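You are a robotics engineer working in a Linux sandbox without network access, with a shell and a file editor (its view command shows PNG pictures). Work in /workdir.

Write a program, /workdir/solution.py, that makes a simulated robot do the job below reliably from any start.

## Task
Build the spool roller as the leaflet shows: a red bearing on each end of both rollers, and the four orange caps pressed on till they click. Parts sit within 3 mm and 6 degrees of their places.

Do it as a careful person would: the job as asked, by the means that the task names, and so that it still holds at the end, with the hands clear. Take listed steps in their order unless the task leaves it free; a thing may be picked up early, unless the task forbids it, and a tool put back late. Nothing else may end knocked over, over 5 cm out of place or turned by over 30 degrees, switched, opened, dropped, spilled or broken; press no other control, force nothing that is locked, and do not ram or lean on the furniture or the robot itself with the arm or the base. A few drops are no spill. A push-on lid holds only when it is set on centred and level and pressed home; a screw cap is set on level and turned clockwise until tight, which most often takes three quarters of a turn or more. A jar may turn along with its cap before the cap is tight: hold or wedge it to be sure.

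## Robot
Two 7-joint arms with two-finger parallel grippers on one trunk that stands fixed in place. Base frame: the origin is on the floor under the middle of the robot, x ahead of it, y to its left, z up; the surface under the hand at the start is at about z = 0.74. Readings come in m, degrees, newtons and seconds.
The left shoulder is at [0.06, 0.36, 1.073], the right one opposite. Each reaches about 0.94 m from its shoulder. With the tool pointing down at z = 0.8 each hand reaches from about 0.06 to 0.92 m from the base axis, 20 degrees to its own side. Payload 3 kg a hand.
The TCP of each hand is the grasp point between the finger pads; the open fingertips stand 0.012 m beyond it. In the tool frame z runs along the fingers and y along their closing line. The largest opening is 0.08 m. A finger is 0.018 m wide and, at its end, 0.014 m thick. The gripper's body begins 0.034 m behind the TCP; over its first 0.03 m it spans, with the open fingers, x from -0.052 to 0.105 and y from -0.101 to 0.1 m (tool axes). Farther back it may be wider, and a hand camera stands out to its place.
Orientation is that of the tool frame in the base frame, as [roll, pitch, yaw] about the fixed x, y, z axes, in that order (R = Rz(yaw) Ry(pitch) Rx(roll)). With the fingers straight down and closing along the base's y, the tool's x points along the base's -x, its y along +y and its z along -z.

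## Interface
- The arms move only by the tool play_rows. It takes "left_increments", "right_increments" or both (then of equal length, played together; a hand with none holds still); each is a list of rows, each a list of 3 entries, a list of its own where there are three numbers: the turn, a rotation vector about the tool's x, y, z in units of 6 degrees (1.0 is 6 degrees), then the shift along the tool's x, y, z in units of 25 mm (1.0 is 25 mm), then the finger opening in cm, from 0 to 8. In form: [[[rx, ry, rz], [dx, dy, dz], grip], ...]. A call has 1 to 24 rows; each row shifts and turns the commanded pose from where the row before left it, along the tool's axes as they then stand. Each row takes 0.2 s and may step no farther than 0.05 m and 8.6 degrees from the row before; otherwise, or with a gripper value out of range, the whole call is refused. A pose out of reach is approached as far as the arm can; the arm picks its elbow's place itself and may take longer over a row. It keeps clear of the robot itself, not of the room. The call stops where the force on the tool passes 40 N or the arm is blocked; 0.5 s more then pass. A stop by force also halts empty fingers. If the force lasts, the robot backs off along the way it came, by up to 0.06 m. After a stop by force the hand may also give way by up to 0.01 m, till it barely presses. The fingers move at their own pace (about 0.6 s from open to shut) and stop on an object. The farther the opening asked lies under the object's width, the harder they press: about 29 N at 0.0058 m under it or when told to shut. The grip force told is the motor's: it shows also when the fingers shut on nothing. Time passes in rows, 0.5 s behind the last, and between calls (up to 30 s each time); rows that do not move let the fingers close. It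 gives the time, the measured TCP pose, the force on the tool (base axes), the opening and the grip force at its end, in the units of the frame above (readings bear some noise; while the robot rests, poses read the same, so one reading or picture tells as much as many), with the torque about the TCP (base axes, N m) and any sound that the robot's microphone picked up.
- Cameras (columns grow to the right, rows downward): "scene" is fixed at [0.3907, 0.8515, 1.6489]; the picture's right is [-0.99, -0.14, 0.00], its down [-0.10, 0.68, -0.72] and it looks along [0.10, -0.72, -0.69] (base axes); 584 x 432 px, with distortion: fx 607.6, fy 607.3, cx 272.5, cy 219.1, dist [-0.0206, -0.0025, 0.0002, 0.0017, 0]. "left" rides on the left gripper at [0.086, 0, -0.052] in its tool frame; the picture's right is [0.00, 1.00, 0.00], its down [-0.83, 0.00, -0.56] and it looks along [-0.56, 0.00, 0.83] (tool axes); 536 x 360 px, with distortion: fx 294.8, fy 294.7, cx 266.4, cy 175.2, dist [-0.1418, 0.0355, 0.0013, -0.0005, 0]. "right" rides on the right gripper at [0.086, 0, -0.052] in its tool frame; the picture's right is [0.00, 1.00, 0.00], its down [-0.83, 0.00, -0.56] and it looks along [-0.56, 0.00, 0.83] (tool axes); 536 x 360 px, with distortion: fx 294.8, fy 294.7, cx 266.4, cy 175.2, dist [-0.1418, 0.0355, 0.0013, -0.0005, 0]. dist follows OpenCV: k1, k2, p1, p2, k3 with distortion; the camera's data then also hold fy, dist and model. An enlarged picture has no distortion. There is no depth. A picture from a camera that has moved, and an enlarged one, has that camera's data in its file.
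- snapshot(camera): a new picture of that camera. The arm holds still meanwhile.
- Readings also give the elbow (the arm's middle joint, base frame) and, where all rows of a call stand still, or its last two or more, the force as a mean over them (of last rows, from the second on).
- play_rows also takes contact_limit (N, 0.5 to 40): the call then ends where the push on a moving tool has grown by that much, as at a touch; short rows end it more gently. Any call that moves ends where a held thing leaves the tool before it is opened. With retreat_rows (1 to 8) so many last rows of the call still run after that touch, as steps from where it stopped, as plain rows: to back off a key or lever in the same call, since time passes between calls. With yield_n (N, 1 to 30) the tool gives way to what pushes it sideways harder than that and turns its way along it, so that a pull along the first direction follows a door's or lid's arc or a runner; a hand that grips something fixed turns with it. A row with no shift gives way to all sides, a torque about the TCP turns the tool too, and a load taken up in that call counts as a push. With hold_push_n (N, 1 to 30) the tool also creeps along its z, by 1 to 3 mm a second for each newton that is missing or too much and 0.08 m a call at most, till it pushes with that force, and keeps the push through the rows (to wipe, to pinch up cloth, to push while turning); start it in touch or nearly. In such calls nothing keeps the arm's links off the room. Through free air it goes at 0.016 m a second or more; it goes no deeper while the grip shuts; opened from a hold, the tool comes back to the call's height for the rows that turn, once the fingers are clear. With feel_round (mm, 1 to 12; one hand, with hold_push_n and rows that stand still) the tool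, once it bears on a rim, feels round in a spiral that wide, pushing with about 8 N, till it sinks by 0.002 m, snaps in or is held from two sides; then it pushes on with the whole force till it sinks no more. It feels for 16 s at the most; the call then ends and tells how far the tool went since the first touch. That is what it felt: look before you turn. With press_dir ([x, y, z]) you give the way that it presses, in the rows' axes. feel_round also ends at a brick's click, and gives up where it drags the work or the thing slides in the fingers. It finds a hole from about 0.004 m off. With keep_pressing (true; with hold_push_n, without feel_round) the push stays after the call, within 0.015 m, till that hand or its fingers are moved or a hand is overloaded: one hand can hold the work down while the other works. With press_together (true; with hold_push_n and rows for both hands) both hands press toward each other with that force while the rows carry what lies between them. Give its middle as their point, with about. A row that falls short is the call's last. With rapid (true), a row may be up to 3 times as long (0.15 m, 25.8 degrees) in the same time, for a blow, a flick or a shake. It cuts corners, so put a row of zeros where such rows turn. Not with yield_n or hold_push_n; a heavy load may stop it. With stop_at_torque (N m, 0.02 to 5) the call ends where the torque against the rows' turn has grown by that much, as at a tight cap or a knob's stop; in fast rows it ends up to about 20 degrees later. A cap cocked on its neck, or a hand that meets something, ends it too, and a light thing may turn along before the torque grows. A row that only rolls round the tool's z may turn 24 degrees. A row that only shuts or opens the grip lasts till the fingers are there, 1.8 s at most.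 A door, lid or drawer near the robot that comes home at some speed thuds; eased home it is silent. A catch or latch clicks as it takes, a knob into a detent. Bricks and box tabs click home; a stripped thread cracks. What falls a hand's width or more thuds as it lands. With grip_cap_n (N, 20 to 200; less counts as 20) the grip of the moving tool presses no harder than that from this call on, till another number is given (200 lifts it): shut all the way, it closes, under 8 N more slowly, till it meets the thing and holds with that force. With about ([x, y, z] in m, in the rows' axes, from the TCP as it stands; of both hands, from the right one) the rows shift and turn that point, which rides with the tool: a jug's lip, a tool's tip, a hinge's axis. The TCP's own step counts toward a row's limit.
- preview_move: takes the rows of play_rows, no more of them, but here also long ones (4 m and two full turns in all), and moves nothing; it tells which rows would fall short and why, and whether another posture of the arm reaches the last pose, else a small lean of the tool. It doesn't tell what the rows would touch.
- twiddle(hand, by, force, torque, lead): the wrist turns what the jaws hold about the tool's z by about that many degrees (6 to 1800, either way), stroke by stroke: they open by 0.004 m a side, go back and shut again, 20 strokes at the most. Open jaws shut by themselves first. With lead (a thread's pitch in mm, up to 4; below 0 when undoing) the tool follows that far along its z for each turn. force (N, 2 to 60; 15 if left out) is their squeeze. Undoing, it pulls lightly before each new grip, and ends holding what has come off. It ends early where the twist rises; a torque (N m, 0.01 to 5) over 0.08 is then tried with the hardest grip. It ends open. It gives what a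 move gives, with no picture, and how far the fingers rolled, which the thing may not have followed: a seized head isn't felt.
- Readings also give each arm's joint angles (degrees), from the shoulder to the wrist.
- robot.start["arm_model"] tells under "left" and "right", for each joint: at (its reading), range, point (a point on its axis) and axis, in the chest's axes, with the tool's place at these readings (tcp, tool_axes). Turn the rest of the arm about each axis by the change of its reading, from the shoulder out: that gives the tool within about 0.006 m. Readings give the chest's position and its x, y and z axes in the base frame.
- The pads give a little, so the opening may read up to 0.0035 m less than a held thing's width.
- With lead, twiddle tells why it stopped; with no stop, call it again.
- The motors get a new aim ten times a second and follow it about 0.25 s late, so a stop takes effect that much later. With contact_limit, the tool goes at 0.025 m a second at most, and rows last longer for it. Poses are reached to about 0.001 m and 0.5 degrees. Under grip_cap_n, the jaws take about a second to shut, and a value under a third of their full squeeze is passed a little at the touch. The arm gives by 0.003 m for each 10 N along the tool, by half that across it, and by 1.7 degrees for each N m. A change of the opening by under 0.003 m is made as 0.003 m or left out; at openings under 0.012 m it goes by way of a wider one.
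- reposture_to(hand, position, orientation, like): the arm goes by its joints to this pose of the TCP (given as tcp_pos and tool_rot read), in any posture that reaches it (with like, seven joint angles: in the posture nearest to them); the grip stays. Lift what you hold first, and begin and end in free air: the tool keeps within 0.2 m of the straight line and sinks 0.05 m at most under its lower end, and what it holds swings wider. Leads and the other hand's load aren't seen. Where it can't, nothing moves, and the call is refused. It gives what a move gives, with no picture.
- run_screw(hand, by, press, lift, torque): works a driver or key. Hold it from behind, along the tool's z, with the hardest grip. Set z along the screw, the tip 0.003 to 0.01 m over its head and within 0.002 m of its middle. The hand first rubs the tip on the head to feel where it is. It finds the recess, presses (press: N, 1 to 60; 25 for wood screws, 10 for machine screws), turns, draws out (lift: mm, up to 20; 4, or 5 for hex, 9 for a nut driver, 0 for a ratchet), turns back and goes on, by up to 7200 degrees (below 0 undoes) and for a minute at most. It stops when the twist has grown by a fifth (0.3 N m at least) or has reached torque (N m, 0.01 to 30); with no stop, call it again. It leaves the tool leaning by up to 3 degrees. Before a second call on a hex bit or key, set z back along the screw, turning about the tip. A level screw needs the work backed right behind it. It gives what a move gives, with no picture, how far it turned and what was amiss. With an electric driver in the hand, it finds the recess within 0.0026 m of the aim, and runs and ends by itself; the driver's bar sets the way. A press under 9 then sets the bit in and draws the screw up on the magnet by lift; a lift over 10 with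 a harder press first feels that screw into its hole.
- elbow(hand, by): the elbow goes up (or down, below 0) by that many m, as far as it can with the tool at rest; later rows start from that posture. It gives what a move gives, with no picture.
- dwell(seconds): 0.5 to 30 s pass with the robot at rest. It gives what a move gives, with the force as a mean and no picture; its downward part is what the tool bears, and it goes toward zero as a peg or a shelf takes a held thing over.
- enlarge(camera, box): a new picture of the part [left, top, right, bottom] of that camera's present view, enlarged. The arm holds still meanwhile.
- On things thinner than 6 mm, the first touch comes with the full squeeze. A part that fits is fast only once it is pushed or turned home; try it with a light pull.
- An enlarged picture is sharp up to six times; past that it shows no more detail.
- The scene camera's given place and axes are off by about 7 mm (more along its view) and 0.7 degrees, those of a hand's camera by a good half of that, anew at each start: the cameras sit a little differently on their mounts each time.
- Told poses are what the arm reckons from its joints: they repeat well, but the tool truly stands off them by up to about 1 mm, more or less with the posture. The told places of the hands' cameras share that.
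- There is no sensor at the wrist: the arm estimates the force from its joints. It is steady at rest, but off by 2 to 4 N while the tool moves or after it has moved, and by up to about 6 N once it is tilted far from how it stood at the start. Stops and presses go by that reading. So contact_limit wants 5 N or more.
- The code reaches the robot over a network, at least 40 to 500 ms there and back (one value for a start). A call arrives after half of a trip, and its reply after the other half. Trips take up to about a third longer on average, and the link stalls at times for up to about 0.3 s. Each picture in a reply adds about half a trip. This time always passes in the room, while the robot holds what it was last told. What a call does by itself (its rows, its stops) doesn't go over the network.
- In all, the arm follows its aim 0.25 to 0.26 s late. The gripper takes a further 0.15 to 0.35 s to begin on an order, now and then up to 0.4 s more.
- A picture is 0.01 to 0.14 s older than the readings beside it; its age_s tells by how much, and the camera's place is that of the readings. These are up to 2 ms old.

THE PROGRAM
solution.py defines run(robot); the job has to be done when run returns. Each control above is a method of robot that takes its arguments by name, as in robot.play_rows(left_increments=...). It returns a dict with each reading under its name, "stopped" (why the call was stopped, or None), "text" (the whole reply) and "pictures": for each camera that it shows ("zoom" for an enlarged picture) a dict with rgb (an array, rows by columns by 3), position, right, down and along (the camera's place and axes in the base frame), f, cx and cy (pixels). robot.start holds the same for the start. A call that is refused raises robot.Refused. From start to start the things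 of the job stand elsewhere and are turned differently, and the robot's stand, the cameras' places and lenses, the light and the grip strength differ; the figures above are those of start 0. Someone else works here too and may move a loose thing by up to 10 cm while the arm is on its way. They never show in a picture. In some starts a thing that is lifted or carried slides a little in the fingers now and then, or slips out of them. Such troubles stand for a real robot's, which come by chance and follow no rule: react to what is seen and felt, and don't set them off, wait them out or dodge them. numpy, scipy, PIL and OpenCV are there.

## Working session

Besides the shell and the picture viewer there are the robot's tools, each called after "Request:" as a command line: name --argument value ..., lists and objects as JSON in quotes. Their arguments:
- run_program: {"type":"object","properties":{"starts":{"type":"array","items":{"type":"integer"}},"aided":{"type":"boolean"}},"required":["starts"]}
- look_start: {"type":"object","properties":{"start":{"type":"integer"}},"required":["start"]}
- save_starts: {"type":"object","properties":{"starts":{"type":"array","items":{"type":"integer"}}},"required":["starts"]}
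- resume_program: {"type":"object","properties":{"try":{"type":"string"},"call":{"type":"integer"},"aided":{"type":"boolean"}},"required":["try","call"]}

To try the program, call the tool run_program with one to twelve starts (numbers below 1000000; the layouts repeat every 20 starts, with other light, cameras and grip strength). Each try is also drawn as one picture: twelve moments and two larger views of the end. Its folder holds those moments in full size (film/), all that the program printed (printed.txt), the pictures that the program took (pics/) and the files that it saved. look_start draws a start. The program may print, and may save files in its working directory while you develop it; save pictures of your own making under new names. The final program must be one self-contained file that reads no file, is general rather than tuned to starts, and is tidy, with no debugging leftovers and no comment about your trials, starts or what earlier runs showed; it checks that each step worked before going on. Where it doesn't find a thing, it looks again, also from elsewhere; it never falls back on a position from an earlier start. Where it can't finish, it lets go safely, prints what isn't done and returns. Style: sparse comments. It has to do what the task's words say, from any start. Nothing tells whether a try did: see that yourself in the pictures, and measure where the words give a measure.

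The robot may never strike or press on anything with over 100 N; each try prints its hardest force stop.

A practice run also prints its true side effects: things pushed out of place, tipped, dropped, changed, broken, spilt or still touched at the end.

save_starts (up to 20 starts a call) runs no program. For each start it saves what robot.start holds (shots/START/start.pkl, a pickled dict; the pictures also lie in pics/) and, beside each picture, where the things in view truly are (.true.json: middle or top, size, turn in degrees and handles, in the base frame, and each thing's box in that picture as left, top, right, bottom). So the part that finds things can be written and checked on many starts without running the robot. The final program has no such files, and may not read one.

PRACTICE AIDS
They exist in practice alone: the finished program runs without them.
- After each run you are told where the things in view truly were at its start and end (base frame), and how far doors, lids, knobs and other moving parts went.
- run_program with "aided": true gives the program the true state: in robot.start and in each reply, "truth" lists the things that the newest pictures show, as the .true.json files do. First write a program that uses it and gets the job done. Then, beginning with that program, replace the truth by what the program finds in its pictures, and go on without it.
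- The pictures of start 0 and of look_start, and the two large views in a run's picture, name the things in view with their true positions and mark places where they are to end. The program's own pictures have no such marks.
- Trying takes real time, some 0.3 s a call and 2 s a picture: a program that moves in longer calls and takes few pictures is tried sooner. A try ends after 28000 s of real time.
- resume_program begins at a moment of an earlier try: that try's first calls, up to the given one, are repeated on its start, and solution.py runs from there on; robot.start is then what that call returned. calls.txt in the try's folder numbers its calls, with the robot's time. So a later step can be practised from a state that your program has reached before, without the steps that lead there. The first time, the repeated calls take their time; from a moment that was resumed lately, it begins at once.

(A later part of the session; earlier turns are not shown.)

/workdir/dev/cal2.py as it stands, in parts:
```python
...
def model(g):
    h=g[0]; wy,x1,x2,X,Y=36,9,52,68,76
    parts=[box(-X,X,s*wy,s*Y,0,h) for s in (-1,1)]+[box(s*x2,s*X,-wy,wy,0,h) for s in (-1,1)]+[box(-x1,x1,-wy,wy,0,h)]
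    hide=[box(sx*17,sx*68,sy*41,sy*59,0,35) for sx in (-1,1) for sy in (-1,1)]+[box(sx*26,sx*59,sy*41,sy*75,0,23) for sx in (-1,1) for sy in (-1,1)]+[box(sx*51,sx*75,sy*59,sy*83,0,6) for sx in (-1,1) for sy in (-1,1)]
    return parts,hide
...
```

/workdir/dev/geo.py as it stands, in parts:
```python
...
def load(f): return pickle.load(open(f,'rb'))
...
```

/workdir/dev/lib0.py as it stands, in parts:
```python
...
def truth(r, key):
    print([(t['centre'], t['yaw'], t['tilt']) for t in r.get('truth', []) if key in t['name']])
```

```bash
cd /workdir; cat dev/mont.py; cat dev/cal2.py; ls runs/010_start0; cat shots/0/pics/000_left.true.json | head -c 3000
```

```text
import sys, os, numpy as np
from PIL import Image
out, cols, *fs = sys.argv[1:]
cols=int(cols); g=float(os.environ.get('G',1)); sc=float(os.environ.get('S',1))
ims=[Image.open(f).convert('RGB') for f in fs]
ims=[i.resize((int(i.width*sc),int(i.height*sc)),Image.LANCZOS) if sc!=1 else i for i in ims]
w=max(i.width for i in ims); h=max(i.height for i in ims)
W=Image.new('RGB',(w*cols,h*((len(ims)+cols-1)//cols)))
for k,i in enumerate(ims): W.paste(i,((k%cols)*w,(k//cols)*h))
if g!=1: W=Image.fromarray((255*(np.asarray(W)/255.)**g).astype('uint8'))
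W.save(out)
from geo import *
import sys
pics=[load(f'../runs/004_start0/f{k}.pkl') for k in range(9)]+[load(f'../runs/004_start0/s{k}.pkl') for k in range(5)]+[load(f'../runs/002_start0/a{k}.pkl') for k in (1,2,3,4)]
def model(g):
    h=g[0]; wy,x1,x2,X,Y=36,9,52,68,76
    parts=[box(-X,X,s*wy,s*Y,0,h) for s in (-1,1)]+[box(s*x2,s*X,-wy,wy,0,h) for s in (-1,1)]+[box(-x1,x1,-wy,wy,0,h)]
    hide=[box(sx*17,sx*68,sy*41,sy*59,0,35) for sx in (-1,1) for sy in (-1,1)]+[box(sx*26,sx*59,sy*41,sy*75,0,23) for sx in (-1,1) for sy in (-1,1)]+[box(sx*51,sx*75,sy*59,sy*83,0,6) for sx in (-1,1) for sy in (-1,1)]
    return parts,hide
def world(x,parts):
    R=Rot.from_euler('z',x[9],degrees=True).as_matrix()
    return [p@R.T+x[6:9] for p in parts]
for wy in (0,100):
  x=np.load('cal0.npy')[:11]
  for reach in (8,4,3):
    obs=[]
    for p in pics:
        a,h=model(x[10:]); cam=campose(p,x[:6])
        o=outline(p,cam,world(x,a),world(x,h))
        off,ok=edges(-p['rgb'].mean(2),o,reach*p['f']/450,4)
        obs.append((o[ok],o[ok,6:8]+off[ok,None]*o[ok,4:6]))
    def res(x):
        a=world(x,model(x[10:])[0])
        return [((proj(p,campose(p,x[:6]),pts(a,o))-m)*o[:,4:6]).sum(1)*450/p['f'] for p,(o,m) in zip(pics,obs)]
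    x=least_squares(lambda x:np.concatenate(res(x)+[[x[9]*wy*10]]),x,loss='soft_l1',f_scale=0.4,x_scale='jac').x
  print(x,[ round(float(np.median(abs(r))),2) for r in res(x)])
  np.save(f'cal{wy+1}.npy',x)
  for k,p in enumerate(pics):
    o,m=obs[k]; a=world(x,model(x[10:])[0])
    cam=campose(p,x[:6])
    s=least_squares(lambda d:((proj(p,cam,(pts(a,o)-x[6:9])@Rot.from_rotvec(np.radians(d[3:])).as_matrix().T+x[6:9]+d[:3])-m)*o[:,4:6]).sum(1),np.zeros(6),loss='soft_l1',f_scale=.4)
    if wy==0: print(k,s.x,np.median(abs(s.fun)))
calls.txt
film
film.png
lA.pkl
lA.png
lB.pkl
lB.png
lC.pkl
lC.png
lD.pkl
lD.png
lF.pkl
lF.png
lG.pkl
lG.png
pics
printed.txt
rA.pkl
rA.png
rB.pkl
rB.png
rC.pkl
rC.png
rD.pkl
rD.png
rF.pkl
rF.png
rG.pkl
rG.png
solution.py
truth.pkl
{"time_s": 0.0, "things": [{"name": "white roller", "centre": [0.66, 0.125, 0.771], "size": [0.028, 0.028, 0.112], "yaw": -178.0, "tilt": 90, "foot_top_z": [0.757, 0.785], "box": [221, 141, 296, 160]}, {"name": "white roller", "centre": [0.66, -0.285, 0.771], "size": [0.028, 0.028, 0.112], "yaw": -178.0, "tilt": 90, "foot_top_z": [0.757, 0.785], "box": [-17, 143, 43, 161]}, {"name": "red ball bearing", "centre": [0.585, 0.07, 0.765], "size": [0.026, 0.026, 0.008], "yaw": -180.0, "tilt": 90, "foot_top_z": [0.752, 0.778], "box": [214, 92, 222, 111]}, {"name": "red ball bearing", "centre": [0.585, 0.15, 0.765], "size": [0.026, 0.026, 0.008], "yaw": -180.0, "tilt": 90, "foot_top_z": [0.752, 0.778], "box": [273, 92, 279, 111]}, {"name": "red ball bearing", "centre": [0.585, -0.23, 0.765], "size": [0.026, 0.026, 0.008], "yaw": -180.0, "tilt": 90, "foot_top_z": [0.752, 0.778], "box": [15, 99, 33, 116]}, {"name": "red ball bearing", "centre": [0.585, -0.31, 0.765], "size": [0.026, 0.026, 0.008], "yaw": -180.0, "tilt": 90, "foot_top_z":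 [0.752, 0.778], "box": [-16, 106, -11, 118]}, {"name": "orange bearing cap", "centre": [0.452, 0.064, 0.757], "size": [0.013, 0.048, 0.025], "yaw": -158.0, "tilt": 90, "foot_top_z": [0.74, 0.775], "box": [187, -24, 224, 21]}, {"name": "orange bearing cap", "centre": [0.489, 0.222, 0.758], "size": [0.013, 0.048, 0.025], "yaw": 58.0, "tilt": 90, "foot_top_z": [0.752, 0.765], "box": [313, 5, 356, 51]}, {"name": "orange bearing cap", "centre": [0.537, -0.241, 0.758], "size": [0.013, 0.048, 0.025], "yaw": 161.0, "tilt": 90, "foot_top_z": [0.752, 0.765], "box": [-14, 60, 28, 91]}, {"name": "orange bearing cap", "centre": [0.486, -0.316, 0.758], "size": [0.013, 0.048, 0.025], "yaw": -37.0, "tilt": 90, "foot_top_z": [0.752, 0.765]}, {"name": "black roller frame", "centre": [0.58, -0.08, 0.769], "size": [0.152, 0.136, 0.034], "yaw": -90.0, "tilt": 0, "foot_top_z": [0.752, 0.786], "box": [48, 46, 177, 145]}, {"name": "spool roller kit board", "centre": [0.58, -0.08, 0.753], "size": [0.64, 0.25, 0.026], "yaw": -90.0, "tilt": 0, "foot_top_z": [0.74, 0.766], "box": [-17, -2, 354, 170]}]}
```

```bash
cd /workdir; S=1 python3 dev/mont.py pics/m.png 3 runs/010_start0/{lA,lB,lC,lD,lF,lG,rA,rB,rC,rD,rF,rG}.png
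```

```text
(no output)
```

View /workdir/pics/m.png

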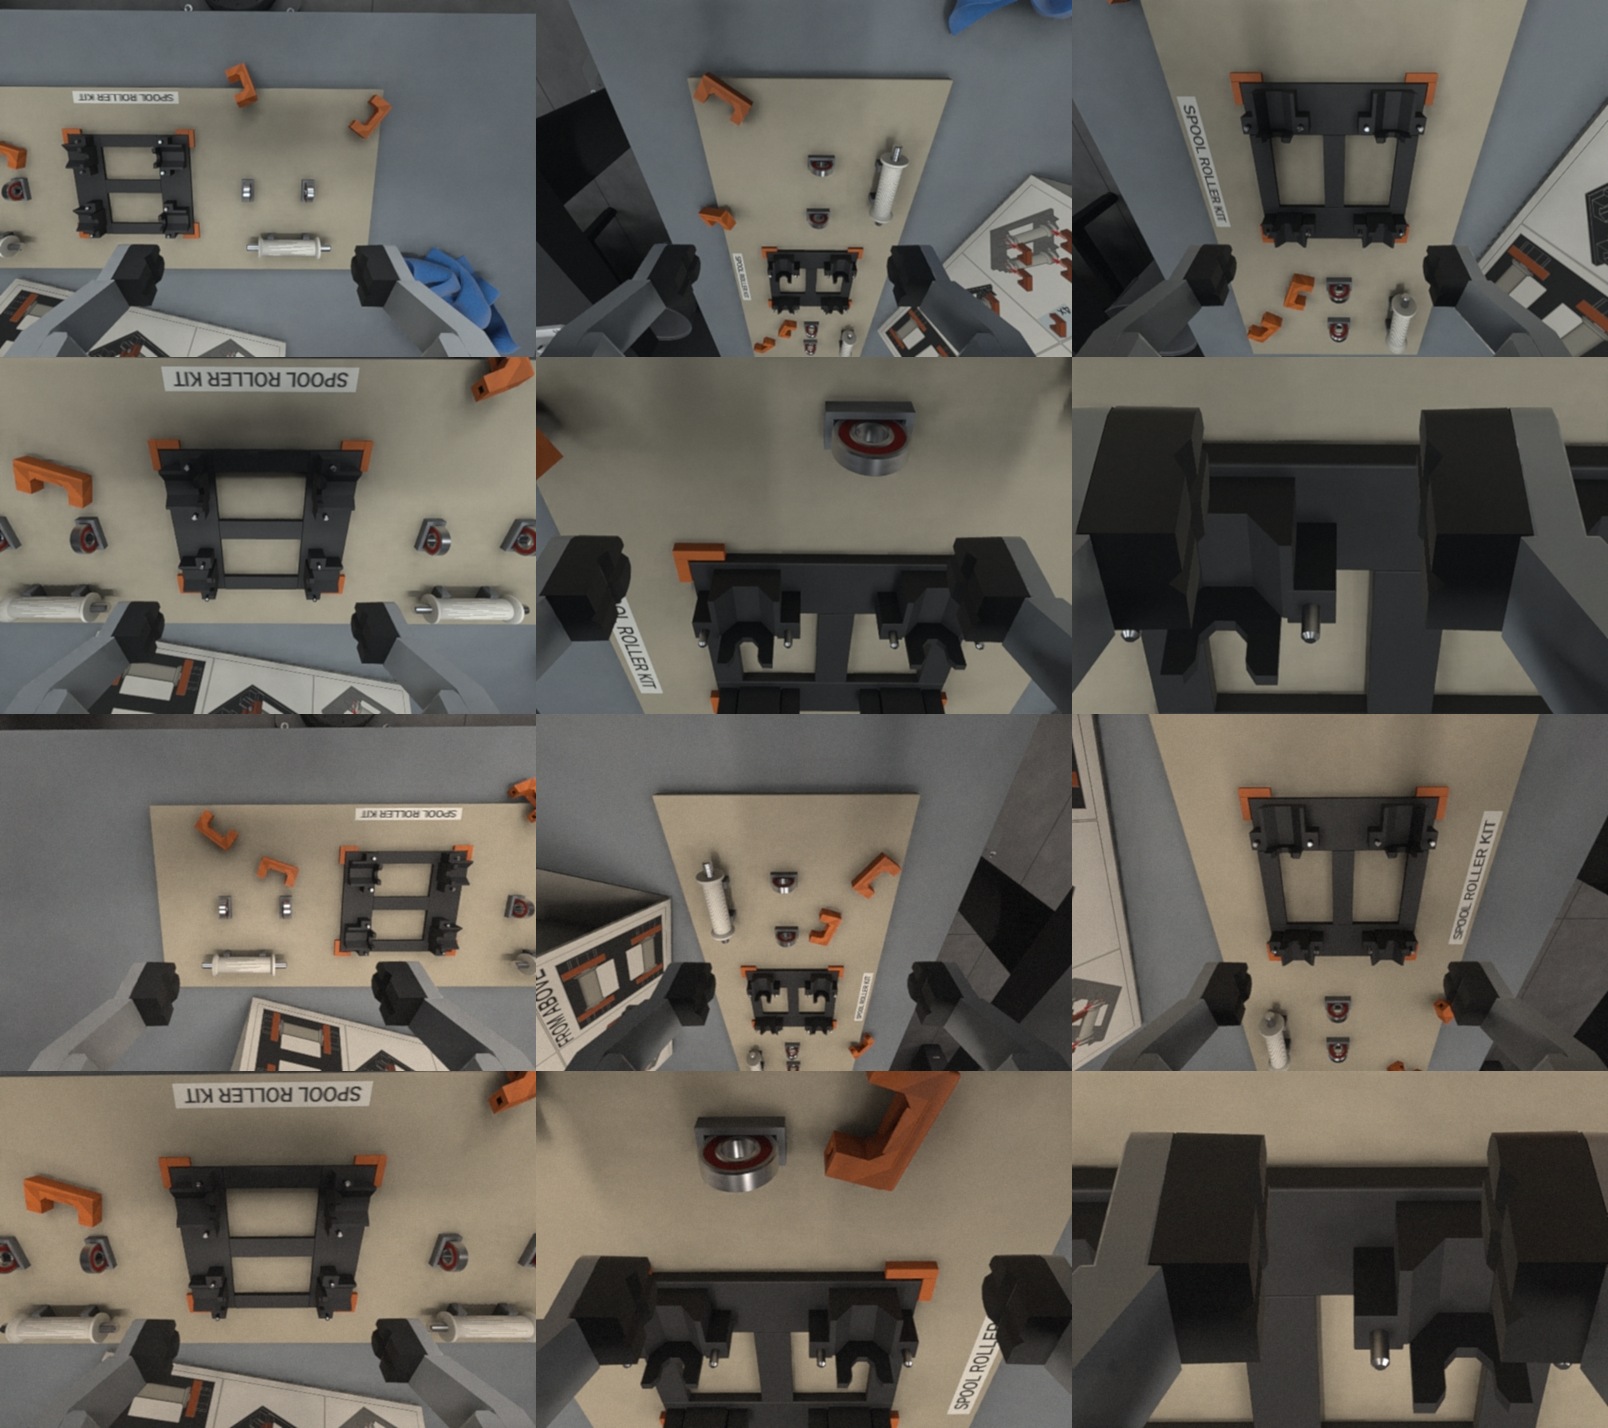

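```bash
cd /workdir; S=0.75 python3 dev/mont.py pics/m.png 4 $(for s in 1 2 3 6 7 9 12 14 16 18; do echo runs/010_start$s/{lA,rA}.png; done)
```

```text
(no output)
```

View /workdir/pics/m.png

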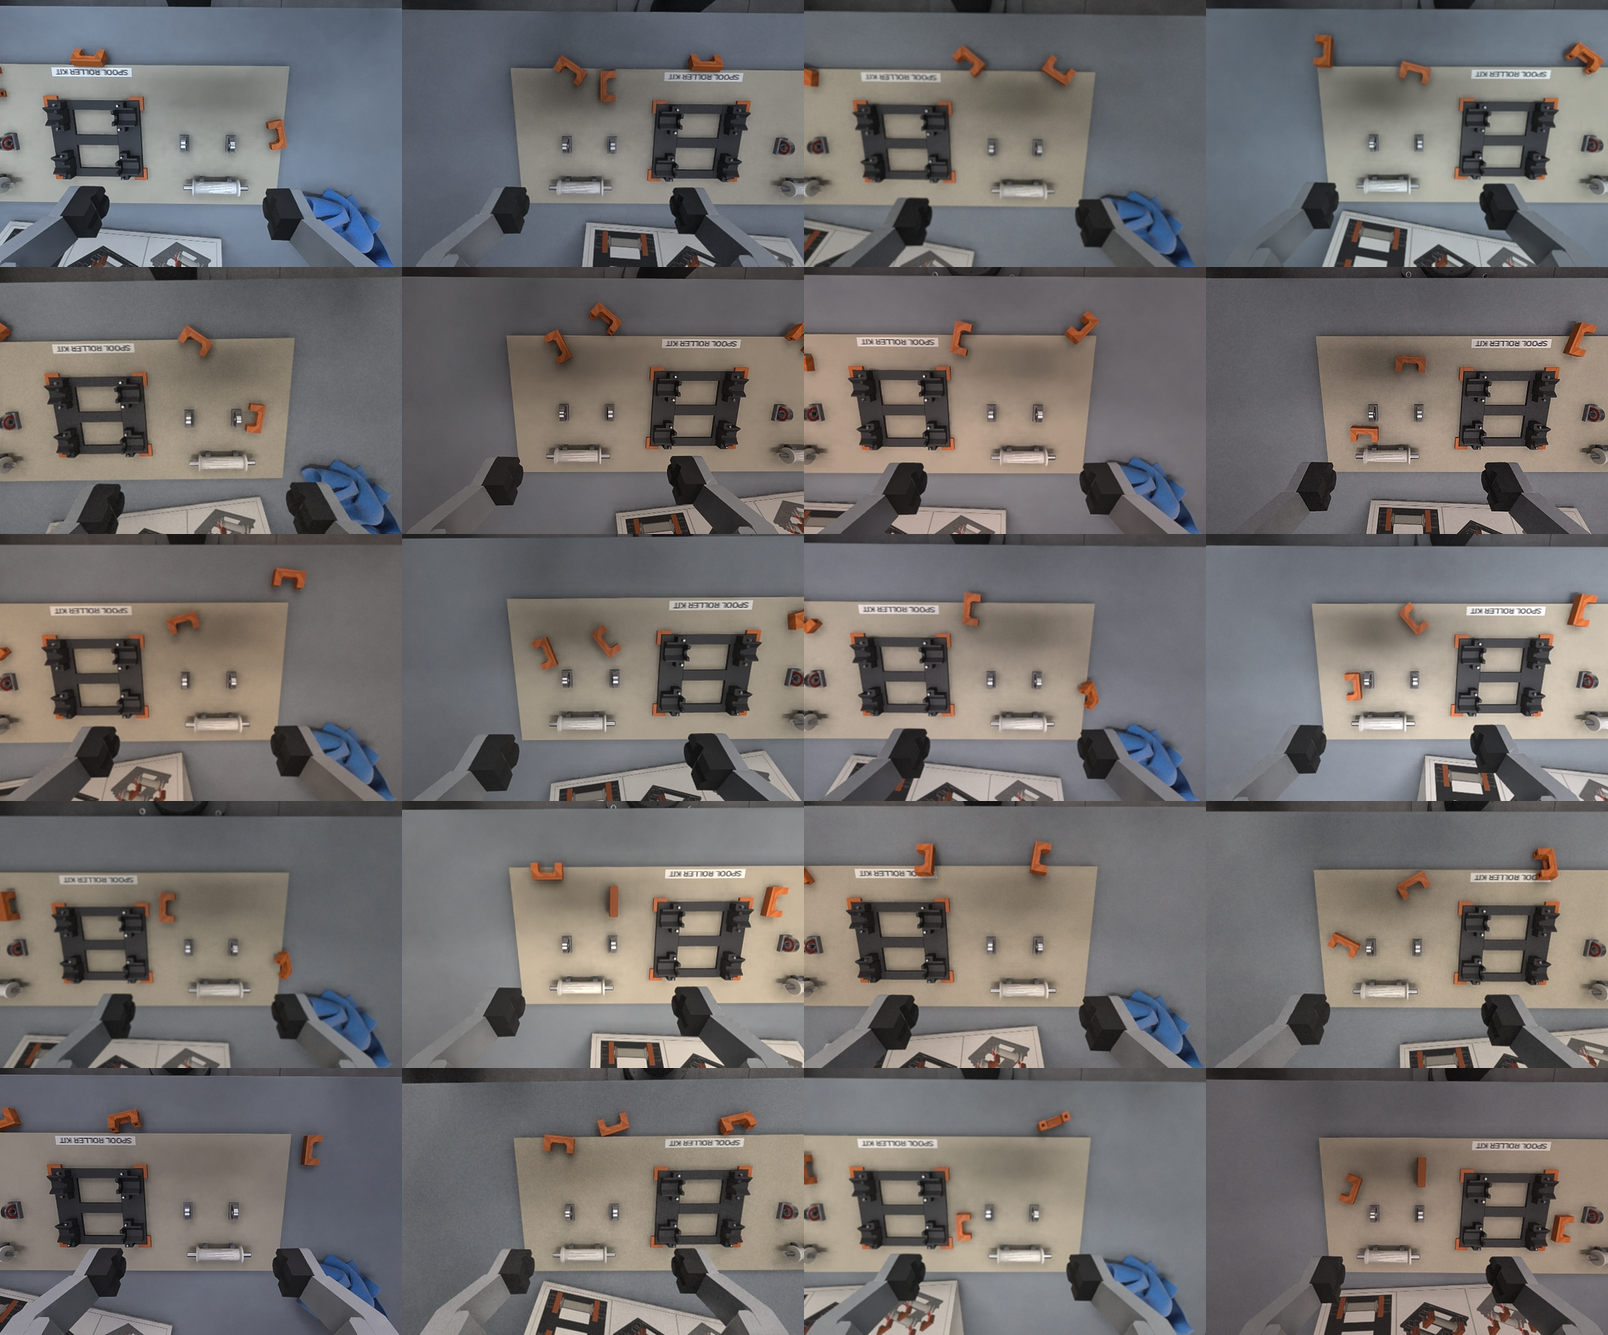

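```bash
cd /workdir; ls runs/005_start0/*.png runs/006_start0/*.png | xargs -n1 basename | tr '\n' ' '; S=1 python3 dev/mont.py pics/m.png 3 runs/005_start0/r*.png runs/005_start0/b*.png runs/006_start0/a*.png; ls runs/010_start0/pics | head; cat runs/010_start0/pics/$(ls runs/010_start0/pics | grep json | sed -n 5p)
```

```text
b0.png b1.png b2.png b3.png b4.png b5.png film.png r0.png r1.png r2.png a0.png a1.png a2.png a3.png film.png h0.png h1.png h2.png h3.png h4.png 000_left.json
000_left.png
000_right.json
000_right.png
000_scene.json
000_scene.png
005_zoom.json
005_zoom.png
007_zoom.json
007_zoom.png
{"position": [0.4722, -0.0789, 0.9455], "right": [0.0008, 1.0, -0.0005], "down": [0.8741, -0.0005, 0.4857], "along": [0.4857, -0.0007, -0.8741], "f": 252.2, "cx": 265.6, "cy": 174.7, "age_s": 0.088}
```

View /workdir/pics/m.png

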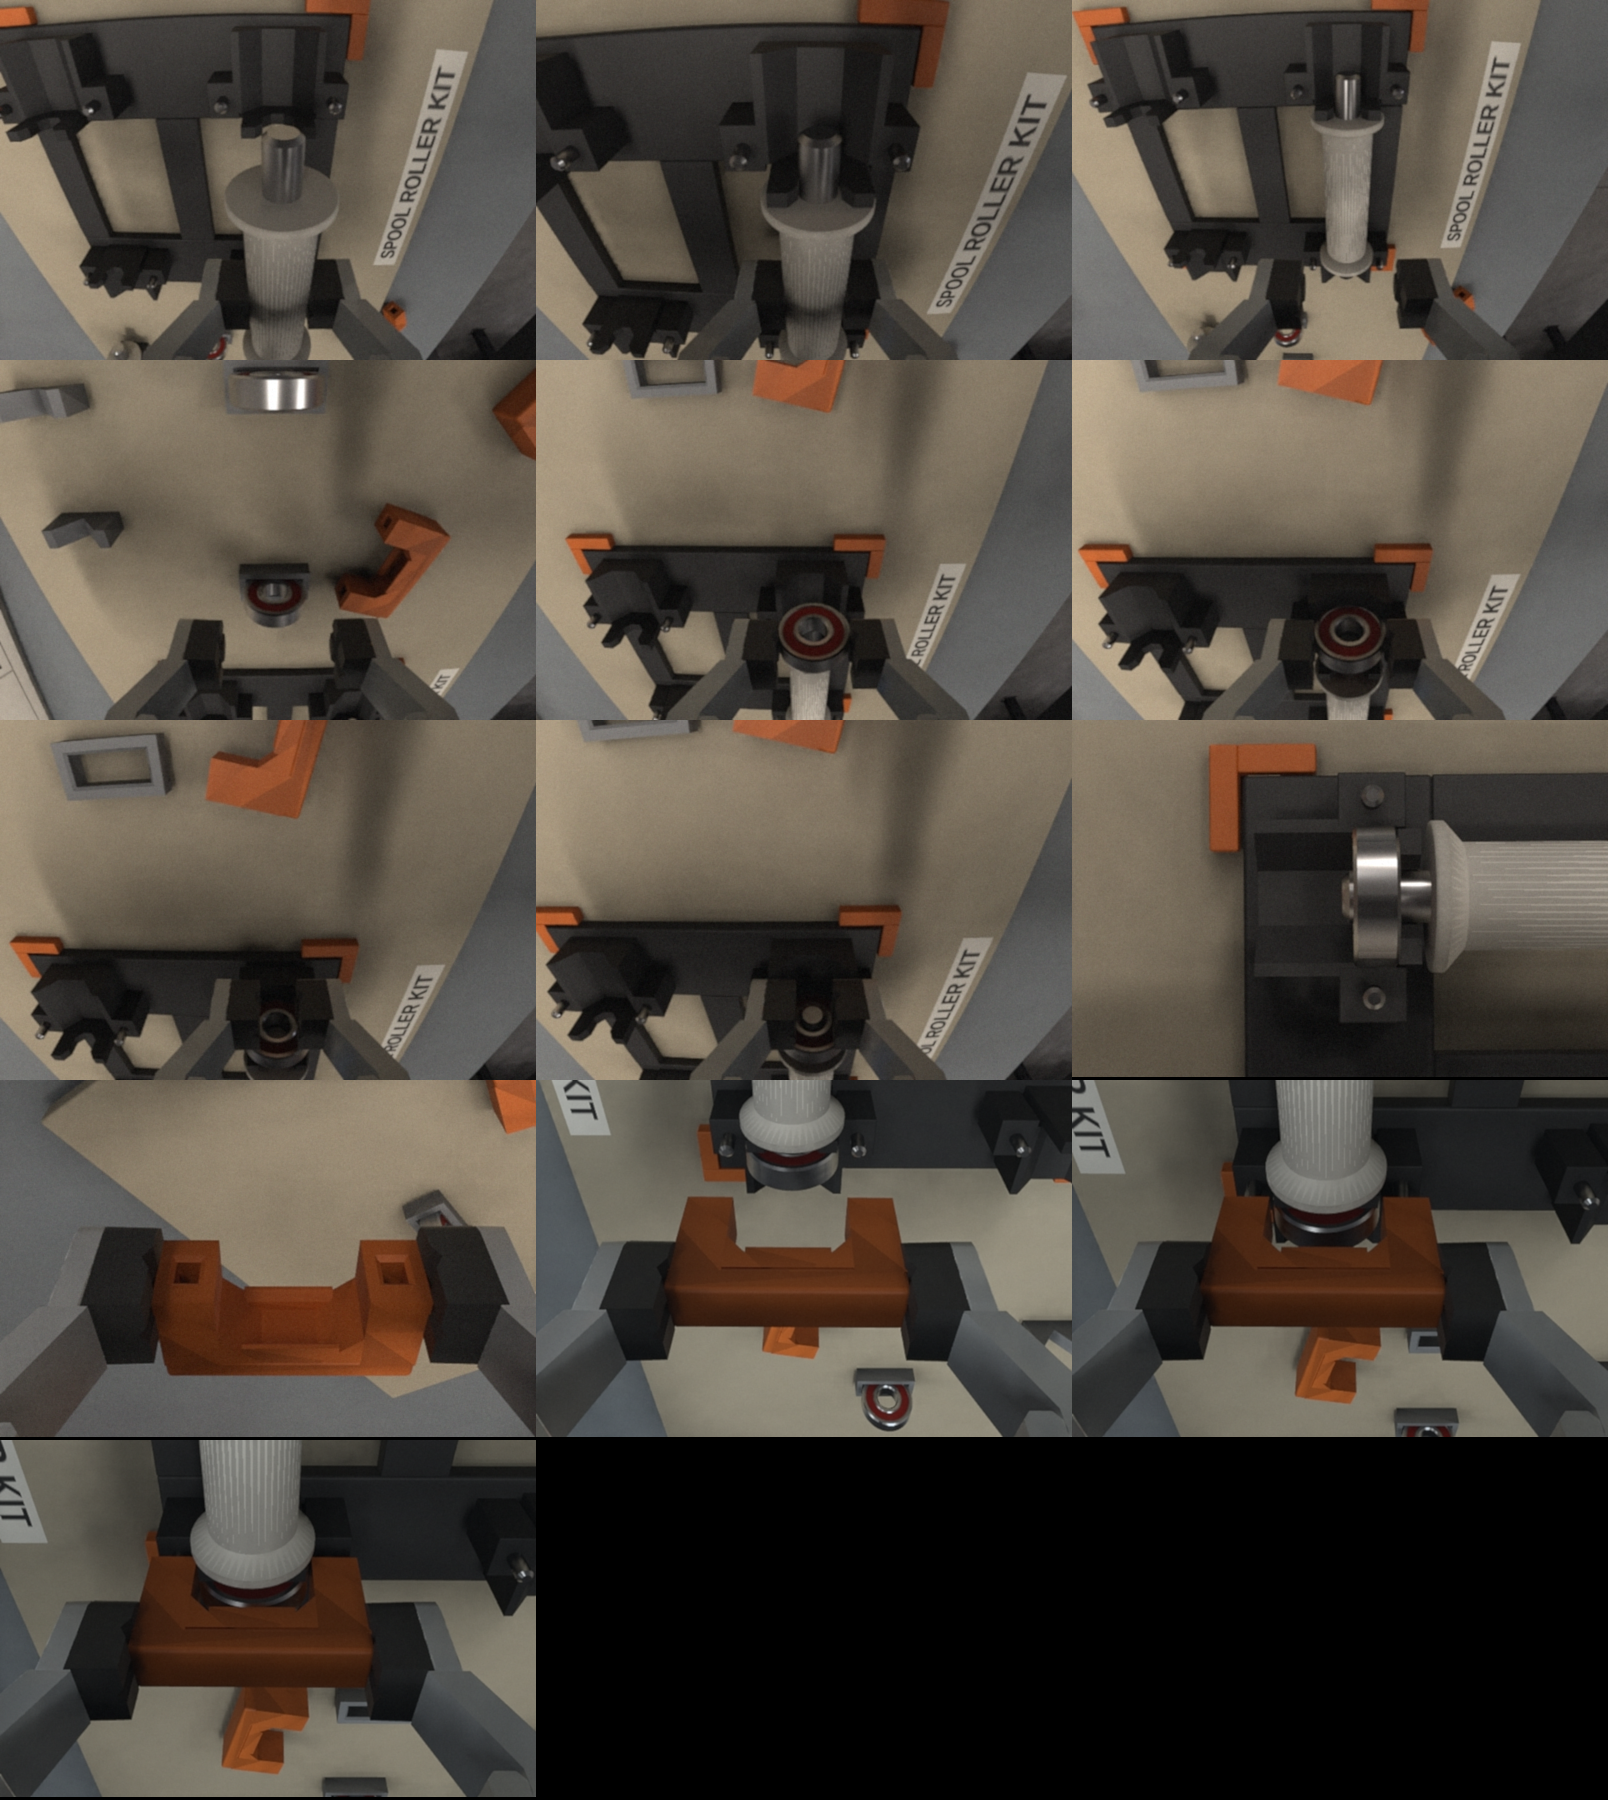

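```bash
mkdir -p /workdir/src && cd /workdir/src && cat > a_core.py <<'EOF'
"""Builds the spool roller: two rollers, four bearings, four caps. Lengths are in mm, angles in degrees."""
import itertools

import cv2
import numpy as np
from scipy.ndimage import gaussian_filter1d, map_coordinates
from scipy.optimize import least_squares
from scipy.spatial.transform import Rotation


# ---------------------------------------------------------------- geometry

def pose(rotation=np.eye(3), place=(0, 0, 0)):
    T = np.eye(4)
    T[:3, :3], T[:3, 3] = rotation, place
    return T


def shift(x=0, y=0, z=0):
    return pose(place=(x, y, z))


def turn(axis, angle):
    return pose(Rotation.from_euler(axis, angle, degrees=True).as_matrix())


def nudge(d):
    return pose(Rotation.from_rotvec(d[3:6], degrees=True).as_matrix(), d[:3])


def inv(T):
    return pose(T[:3, :3].T, -T[:3, :3].T @ T[:3, 3])


def apply(T, points):
    return np.asarray(points, float) @ T[:3, :3].T + T[:3, 3]


def between(A, B):
    """Shift and rotation vector that lead from A to B, in A's axes."""
    D = inv(A) @ B
    return np.r_[D[:3, 3], Rotation.from_matrix(D[:3, :3]).as_rotvec(degrees=True)]


def unit(v):
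    return np.asarray(v, float) / np.linalg.norm(v)


def distance(A, B):
    return np.linalg.norm(A[:3, 3] - B[:3, 3])


def block(x, y, z):
    return np.array(list(itertools.product(x, y, z)), float)


def ring(radius, y, angles=np.arange(0, 360, 10)):
    a = np.radians(angles)
    return np.stack([radius * np.cos(a), np.full(len(a), y), radius * np.sin(a)], 1)


def prism(outline, y):
    return np.array([(x, v, z) for x, z in outline for v in y], float)


# ---------------------------------------------------------------- the kit
# Kit axes: origin under the frame's middle on the board, y along the rollers, z up.
# Part axes: as in the finished assembly, with the origin on the roller's axis.

SIDES = (1, -1)
CORNERS = list(itertools.product(SIDES, SIDES))
AXLE_X, AXLE_Z, SEAT_Y = 42, 27.5, 49.4
BOARD_X, BOARD_Y, TABLE_Z = 125, 320, -12
TABLE_HEIGHT = 740

PLATE = ([block((-68, 68), (36 * s, 76 * s), (0, 5.3)) for s in SIDES]
         + [block((52 * s, 68 * s), (-36, 36), (0, 5.3)) for s in SIDES] + [block((-9, 9), (-36, 36), (0, 5.3))])
SADDLES = ([block((17 * a, 68 * a), (41 * b, 59 * b), (0, 35)) for a, b in CORNERS]
           + [block((26 * a, 59 * a), (41 * b, 75 * b), (0, 23)) for a, b in CORNERS])
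STOPS = ([block((51 * a, 75 * a), (76 * b, 83 * b), (0, 6.5)) for a, b in CORNERS]
         + [block((68 * a, 75 * a), (59 * b, 83 * b), (0, 6.5)) for a, b in CORNERS])
LABEL = block((-124, -100), (-60, 60), (0, 1))

CAP_FOOT, CAP_TOP = -6, 18.8
CAP = ([block((13.35 * s, 24 * s), (-6.3, 6.3), (CAP_FOOT, CAP_TOP)) for s in SIDES]
       + [prism([(13.35 * s, 5.4), (13.35 * s, CAP_TOP), (5.4 * s, CAP_TOP), (5.4 * s, 13.35)], (-6.3, 6.3)) for s in SIDES]
       + [block((-9.15, 9.15), (-6.3, 6.3), (8.4, CAP_TOP))])
ROLLER = ([np.r_[ring(10, -35), ring(10, 35)]]
          + [np.r_[ring(10, 35 * s), ring(14, 38 * s), ring(14, 40 * s)] for s in SIDES])
SHAFTS = [np.r_[ring(5, 40 * s), ring(5, 56 * s)] for s in SIDES]
BEARING = [np.r_[ring(13, -4), ring(13, 4)]]
SEALS = {s: [np.r_[ring(11.4, 3.8 * s, np.arange(a, a + 31, 10)), ring(7.75, 3.8 * s, (a, a + 30))]
             for a in range(0, 360, 30)] for s in SIDES}

# ---------------------------------------------------------------- the gripper, in tool axes

DOWN = turn('y', 180)
CAMERA = pose(np.array([[0, 1, 0], [-0.8273, 0, -0.5617], [-0.5617, 0, 0.8273]]).T, (86, 0, -52))


def finger_blocks(opening):
    h = opening / 2
    return [block(x, (s * h, s * (h + thick)), z) for s in SIDES
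            for x, thick, z in (((-9.5, 9.5), 14.5, (-8, 12)), ((-11, 11), 27, (-36, -8)))]


def gripper_blocks(opening):
    return finger_blocks(opening) + [block((-32, 32), (-102, 102), (-110, -34)), block((-55, -30), (-16, 16), (-95, -60)),
                                     block((30, 107), (-18, 18), (-75, -36))]


# ---------------------------------------------------------------- pictures

class View:
    def __init__(self, picture, arm):
        self.rgb = picture['rgb'].astype(np.float32)
        self.size = np.array(self.rgb.shape[1::-1])
        self.f, self.centre = picture['f'], np.array([picture['cx'], picture['cy']])
        axes = np.stack([picture['right'], picture['down'], picture['along']], 1)
        self.told = pose(Rotation.from_matrix(axes).as_matrix(), 1000 * np.array(picture['position']))
        self.arm, self.tool = arm, arm.tool
        self.fingers = [apply(arm.tool, b * (1.25, 1, 1.1)) for b in finger_blocks(arm.width + 1)]

    @property
    def camera(self):
        return self.told @ self.arm.mount

    def project(self, points, camera=None):
        p = apply(inv(self.camera if camera is None else camera), points)
        return p[..., :2] / np.maximum(p[..., 2:], 1) * self.f + self.centre

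    def scale(self, T):
        """Pixels to a millimetre at T."""
        return self.f / max((inv(self.camera) @ T)[2, 3], 1)

    def on_plane(self, pixels, height):
        pixels = np.atleast_2d(pixels)
        rays = np.c_[(pixels - self.centre) / self.f, np.ones(len(pixels))] @ self.camera[:3, :3].T
        return self.camera[:3, 3] + rays * (height - self.camera[2, 3]) / np.minimum(rays[:, 2:], -1e-3)

    def draw(self, solids):
        return draw([self.project(s) for s in solids], self.size)


def draw(corner_sets, size):
    mask = np.zeros((size[1], size[0]), np.uint8)
    for corners in corner_sets:
        hull = cv2.convexHull(np.clip(corners, -5000, 5000).astype(np.float32))
        cv2.fillConvexPoly(mask, np.round(hull * 16).astype(np.int32), 1, cv2.LINE_8, 4)
    return mask


def contour(view, solids, hidden, gap=4):
    """Points on the visible outline of convex solids, with their outward normals in the picture."""
    points, normals = [], []
    for solid in solids:
        flat = view.project(solid)
        hull = cv2.convexHull(flat.astype(np.float32), returnPoints=False)[:, 0]
        edge = flat[np.roll(hull, -1)] - flat[hull]
        length = np.linalg.norm(edge, axis=1) + 1e-9
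        ends = np.cumsum(length)
        along = np.arange(gap / 2, ends[-1], gap)
        i = np.searchsorted(ends, along)
        t = (1 - (ends[i] - along) / length[i])[:, None]
        points.append(solid[hull[i]] * (1 - t) + solid[np.roll(hull, -1)[i]] * t)
        normals.append(edge[i, ::-1] * (1, -1) / length[i, None])
    points, normals = np.concatenate(points), np.concatenate(normals)
    pixels = view.project(points)
    own, cover = view.draw(solids), view.draw(hidden)
    keep = ((pixels > 6) & (pixels < view.size - 7)).all(1)
    for mask, step in ((own, 2), (own, 3.5), (cover, -3), (cover, 3)):
        u, v = np.clip(np.round(pixels + step * normals), 0, view.size - 1).astype(int).T
        keep &= mask[v, u] == 0
    return points[keep], normals[keep]


def find_edges(image, pixels, normals, reach, least):
    """Where the image falls off most steeply along each normal; with several channels, where it changes most."""
    steps = np.arange(-reach - 3, reach + 3.01, 0.5)
    across = normals[:, ::-1] * (1, -1)
    q = (pixels[:, None, None] + steps[:, None, None] * normals[:, None, None]
         + np.arange(-1.5, 2)[:, None] * across[:, None, None])
    slopes = [gaussian_filter1d(map_coordinates(c, [q[..., 1], q[..., 0]], order=1, mode='nearest').mean(2), 2, axis=1, order=1)
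              for c in np.atleast_3d(image).transpose(2, 0, 1)]
    slope = 2 * (-slopes[0] if len(slopes) == 1 else np.linalg.norm(slopes, axis=0))
    i = (slope * (1 - 0.4 * (steps / (reach + 3)) ** 2))[:, 6:-6].argmax(1) + 6
    a, b, c = (slope[np.arange(len(i)), i + k] for k in (-1, 0, 1))
    offset = steps[i] + 0.5 * np.clip(0.5 * (a - c) / np.minimum(a - 2 * b + c, -1e-9), -1, 1)
    return pixels + offset[:, None] * normals, b > least


def fit(model, T, views, reaches, spread=(20, 20, 20, 30, 30, 30), hidden=(), calibrate=False):
    """Refines the pose T until the model's outline lies on the edges in the views.

    spread is how far the pose may be off, in the model's axes. With calibrate, the camera's place on its mount is
    fitted too. Returns the pose and the share of the outline that was found.
    """
    images = [model.image(v) for v in views]
    arm = views[0].arm
    spread = np.r_[spread, (4, 4, 4, 0.5, 0.5, 0.5) if calibrate else ()]
    x = np.r_[np.zeros(6), between(np.eye(4), arm.mount) if calibrate else ()]
    share = 0
    for reach in reaches:
        now, seen, total = T @ nudge(x), [], 0
        for view, image in zip(views, images):
            solids, covers = model.solids(view, now)
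            points, normals = contour(view, solids, [*covers, *hidden])
            if len(points) < 5:
                continue
            scale = view.scale(now)
            found, good = find_edges(image, view.project(points), normals, max(2, round(reach * scale)), model.edge)
            seen.append((view, apply(inv(now), points[good]), found[good], normals[good], max(1, 0.15 * scale)))
            total += len(points)
        if sum(len(s[1]) for s in seen) < 12:
            return now, 0

        def misses(x):
            P = T @ nudge(x)
            return np.concatenate([((v.project(apply(P, p), v.told @ nudge(x[6:]) if calibrate else None) - q) * n).sum(1) / w
                                   for v, p, q, n, w in seen])

        for _ in range(3):
            weight = 1 / np.sqrt(1 + (misses(x) / max(0.7, reach)) ** 2)
            x = least_squares(lambda x: np.r_[weight * misses(x), 2 * x / spread], x, method='lm', max_nfev=60).x
        if calibrate:
            arm.mount = nudge(x[6:])
        share = (abs(misses(x)) < 1.3).sum() / total
    return T @ nudge(x), share


def moved(T, solids):
    return [apply(T, s) for s in solids]


class Frame:
    edge = 0.05

    @staticmethod
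    def image(view):
        grey = view.rgb.mean(2)
        return -grey / np.percentile(grey, 75)

    @staticmethod
    def solids(view, T):
        return moved(T, PLATE), moved(T, SADDLES + STOPS) + view.fingers
EOF
cat > ../dev/off.py <<'EOF'
import sys, pickle, json, glob, os, time
import numpy as np, cv2
np.set_printoptions(precision=2, suppress=True, linewidth=170)
for _f in sorted(glob.glob('/workdir/src/*.py')): exec(compile(open(_f).read(), _f, 'exec'))
class FakeArm:
    def __init__(s): s.mount = np.eye(4); s.tool = np.eye(4); s.width = 80
def loadview(path, arm):
    p = pickle.load(open(path, 'rb'))
    arm.tool = pose(p['tR'], 1000 * p['tp']); arm.width = 1000 * p['w']
    return View(p, arm)
S010 = [0, 1, 2, 3, 6, 7, 9, 12, 14, 16, 18, 19]
def overlay(view, solids, hidden=(), col=(0, 255, 0), img=None, k=1):
    im = view.rgb.astype(np.uint8).copy() if img is None else img
    if img is None and k != 1: im = cv2.resize(im, None, fx=k, fy=k, interpolation=cv2.INTER_CUBIC)
    p, n = contour(view, solids, hidden, 2)
    for u, v in np.round((view.project(p) + .5) * k - .5).astype(int): im[v, u] = col
    return im
def sheet(ims, cols, out='/workdir/pics/m.png'):
    h = max(i.shape[0] for i in ims); w = max(i.shape[1] for i in ims)
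    W = np.zeros((h * ((len(ims) + cols - 1) // cols), w * cols, 3), np.uint8)
    for k, i in enumerate(ims): W[k // cols * h:k // cols * h + i.shape[0], k % cols * w:k % cols * w + i.shape[1]] = i if i.ndim == 3 else i[..., None]
    cv2.imwrite(out, W[..., ::-1])
EOF
cd ../dev && cat > t1.py <<'EOF'
from off import *
cal={}
for s in S010:
    K, tr = pickle.load(open(f'../runs/010_start{s}/truth.pkl', 'rb'))
    for n in 'lr':
        out=[]
        for sel in ('ABCD','BCD'):
            arm = FakeArm()
            vs = [loadview(f'../runs/010_start{s}/{n}{k}.pkl', arm) for k in sel]
            t=time.time()
            T, sh = fit(Frame, shift(*(1000*K))@shift(2,-2), vs, (8,5,3,1.5,1.5), (10,10,5,.02,.02,5), calibrate=True)
            print(s, n, sel.ljust(4), 'mount', between(np.eye(4), arm.mount), 'K', between(shift(*(1000*K)), T)[[0,1,2,5]], round(sh,2), round(time.time()-t,1))
            if sel=='ABCD': cal[s,n]=(arm.mount,T)
pickle.dump(cal,open('cal.pkl','wb'))
EOF
python3 t1.py
```

```text
0 l ABCD mount [ 3.23  0.66 -2.37 -0.6   0.17 -0.36] K [-0.66  0.33 -1.41  0.01] 0.94 0.2
0 l BCD  mount [ 2.64  0.35 -1.44 -0.55  0.31 -0.2 ] K [-0.65  0.34 -2.51 -0.09] 0.93 0.1
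0 r ABCD mount [-3.09  2.72 -2.54  0.17 -0.3   0.21] K [ 0.37  0.87  0.77 -0.1 ] 0.99 0.2
0 r BCD  mount [-3.27  1.87 -0.73  0.23 -0.25  0.12] K [ 0.35  0.82 -1.47 -0.  ] 0.99 0.1
1 l ABCD mount [ 6.82  3.48  4.31  0.01 -0.11 -0.53] K [ 0.69  0.21  1.67 -0.05] 0.95 0.2
1 l BCD  mount [ 5.68  3.91  3.74  0.02  0.18 -0.33] K [ 0.71  0.2   2.39 -0.14] 0.94 0.2
1 r ABCD mount [-0.09 -0.69 -3.33 -0.33  0.3  -0.2 ] K [ 1.76 -0.44 -0.5  -0.03] 0.99 0.2
1 r BCD  mount [ 0.01 -1.22 -2.11 -0.28  0.28 -0.28] K [ 1.76 -0.46 -2.02  0.05] 0.98 0.1
2 l ABCD mount [-1.39 -4.48 -3.67 -0.11  0.3  -0.61] K [-1.41  0.66  2.36  0.2 ] 0.99 0.2
2 l BCD  mount [-1.66 -4.93 -2.51 -0.04  0.37 -0.47] K [-1.41  0.69  0.93  0.09] 0.98 0.1
2 r ABCD mount [-2.26  1.38 -2.92 -0.38  0.08 -0.36] K [-1.01  1.2  -0.98 -0.02] 0.97 0.2
2 r BCD  mount [-2.45  0.8  -1.66 -0.33  0.12 -0.39] K [-1.01  1.17 -2.57  0.03] 0.96 0.1
3 l ABCD mount [-2.06 -6.93  7.03  0.22 -0.01  0.66] K [ 1.8   0.54  4.47 -0.07] 0.98 0.2
3 l BCD  mount [-1.45 -5.42  3.62  0.08 -0.18  0.33] K [1.8  0.49 8.59 0.19] 0.97 0.2
3 r ABCD mount [ 2.71  0.16 -1.76 -0.26  0.54 -0.09] K [ 2.25 -0.27  1.24 -0.02] 0.99 0.2
3 r BCD  mount [ 2.74 -0.4  -0.49 -0.2   0.53 -0.17] K [ 2.24 -0.29 -0.33  0.04] 0.99 0.1
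6 l ABCD mount [-0.05 -0.5   3.59 -0.21  0.25 -0.06] K [-0.62  0.61  2.03 -0.  ] 0.97 0.2
6 l BCD  mount [ 0.04  0.02  2.45 -0.26  0.23 -0.15] K [-0.62  0.58  3.42  0.07] 0.96 0.1
6 r ABCD mount [-1.59 -2.36 -0.89 -0.41 -0.06 -0.03] K [ 0.02  1.62  1.14 -0.04] 0.98 0.2
6 r BCD  mount [-1.54 -2.44 -0.69 -0.39 -0.07 -0.04] K [ 0.03  1.63  0.88 -0.05] 0.97 0.1
7 l ABCD mount [ 1.99 -0.27  3.81  0.13  0.29  0.24] K [1.63 0.25 0.38 0.02] 0.98 0.2
7 l BCD  mount [2.43 0.45 2.08 0.05 0.18 0.07] K [1.62 0.22 2.49 0.13] 0.98 0.1
7 r ABCD mount [ 0.66  2.16  7.8  -0.26 -0.08 -0.24] K [0.68 0.56 4.68 0.33] 0.97 0.2
7 r BCD  mount [ 0.06  2.86  6.19 -0.33  0.08 -0.02] K [0.68 0.58 6.6  0.18] 0.96 0.1
9 l ABCD mount [-0.75 -2.12  0.25 -0.03  0.25 -0.35] K [-0.12 -0.26  1.56 -0.04] 0.95 0.2
9 l BCD  mount [-0.67 -2.06  0.14 -0.03  0.23 -0.37] K [-0.12 -0.25  1.69 -0.04] 0.93 0.1
9 r ABCD mount [ 3.74 -0.36 -2.66  0.03  0.39 -0.25] K [-0.7  -0.63  1.21  0.07] 0.99 0.2
9 r BCD  mount [ 3.31 -1.03 -1.22  0.09  0.5  -0.25] K [-0.71 -0.67 -0.64  0.11] 0.99 0.1
12 l ABCD mount [-1.57 -4.28 -6.07  0.11 -0.11 -0.19] K [ 0.46  0.81 -1.02  0.15] 0.95 0.2
12 l BCD  mount [-1.74 -4.81 -4.88  0.16 -0.07 -0.06] K [ 0.46  0.85 -2.48  0.05] 0.93 0.1
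12 r ABCD mount [ 2.5   2.12 -0.4  -0.35 -0.08  0.22] K [1.17 0.61 1.   0.02] 0.97 0.2
12 r BCD  mount [ 2.28  1.65  0.63 -0.31 -0.03  0.2 ] K [ 1.16  0.58 -0.32  0.06] 0.97 0.1
14 l ABCD mount [ 2.39  2.2   7.48 -0.12  0.07 -0.17] K [ 1.18 -0.67  3.59 -0.08] 0.95 0.2
14 l BCD  mount [ 2.03  3.    5.82 -0.18  0.16 -0.19] K [ 1.19 -0.71  5.64 -0.03] 0.93 0.1
14 r ABCD mount [-0.   -0.75  3.99 -0.02 -0.27 -0.09] K [ 0.49 -1.28 -1.14  0.04] 1.0 0.2
14 r BCD  mount [ 0.2   0.31  1.68 -0.12 -0.32  0.04] K [ 0.52 -1.21  1.74 -0.09] 1.0 0.1
16 l ABCD mount [-0.28  4.18  2.35 -0.2   0.23 -0.22] K [ 0.53 -1.92 -0.34  0.02] 0.97 0.2
16 l BCD  mount [-0.29  4.31  2.08 -0.21  0.23 -0.23] K [ 0.53 -1.92  0.    0.04] 0.96 0.1
16 r ABCD mount [ 0.37  1.79 -6.39 -0.04 -0.4   0.39] K [-0.89 -1.44 -1.52  0.04] 0.97 0.2
16 r BCD  mount [-0.04  0.57 -3.73  0.07 -0.3   0.31] K [-0.9  -1.52 -4.89  0.16] 0.97 0.1
18 l ABCD mount [ 3.26 -0.4  -1.9  -0.11  0.41 -0.29] K [-0.03  0.61 -1.09  0.01] 0.99 0.2
18 l BCD  mount [ 3.12 -0.56 -1.49 -0.09  0.44 -0.24] K [-0.02  0.62 -1.59 -0.02] 0.99 0.1
18 r ABCD mount [-5.56 -0.57 -3.46 -0.08  0.18 -0.41] K [ 1.36  1.45 -0.38 -0.02] 1.0 0.2
18 r BCD  mount [-5.84 -1.16 -2.15 -0.02  0.24 -0.45] K [ 1.35  1.41 -2.06  0.04] 1.0 0.1
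19 l ABCD mount [ 0.33 -2.01 -4.63 -0.48  0.14 -0.28] K [0.52 0.89 0.45 0.04] 0.98 0.2
19 l BCD  mount [ 0.24 -2.79 -2.79 -0.39  0.16 -0.15] K [ 0.51  0.93 -1.84 -0.08] 0.98 0.1
19 r ABCD mount [ 0.6  -0.78  5.26 -0.09  0.06 -0.41] K [1.06 1.21 2.55 0.27] 0.97 0.2
19 r BCD  mount [ 0.13 -0.11  3.63 -0.17  0.18 -0.21] K [1.06 1.23 4.52 0.13] 0.96 0.1
```

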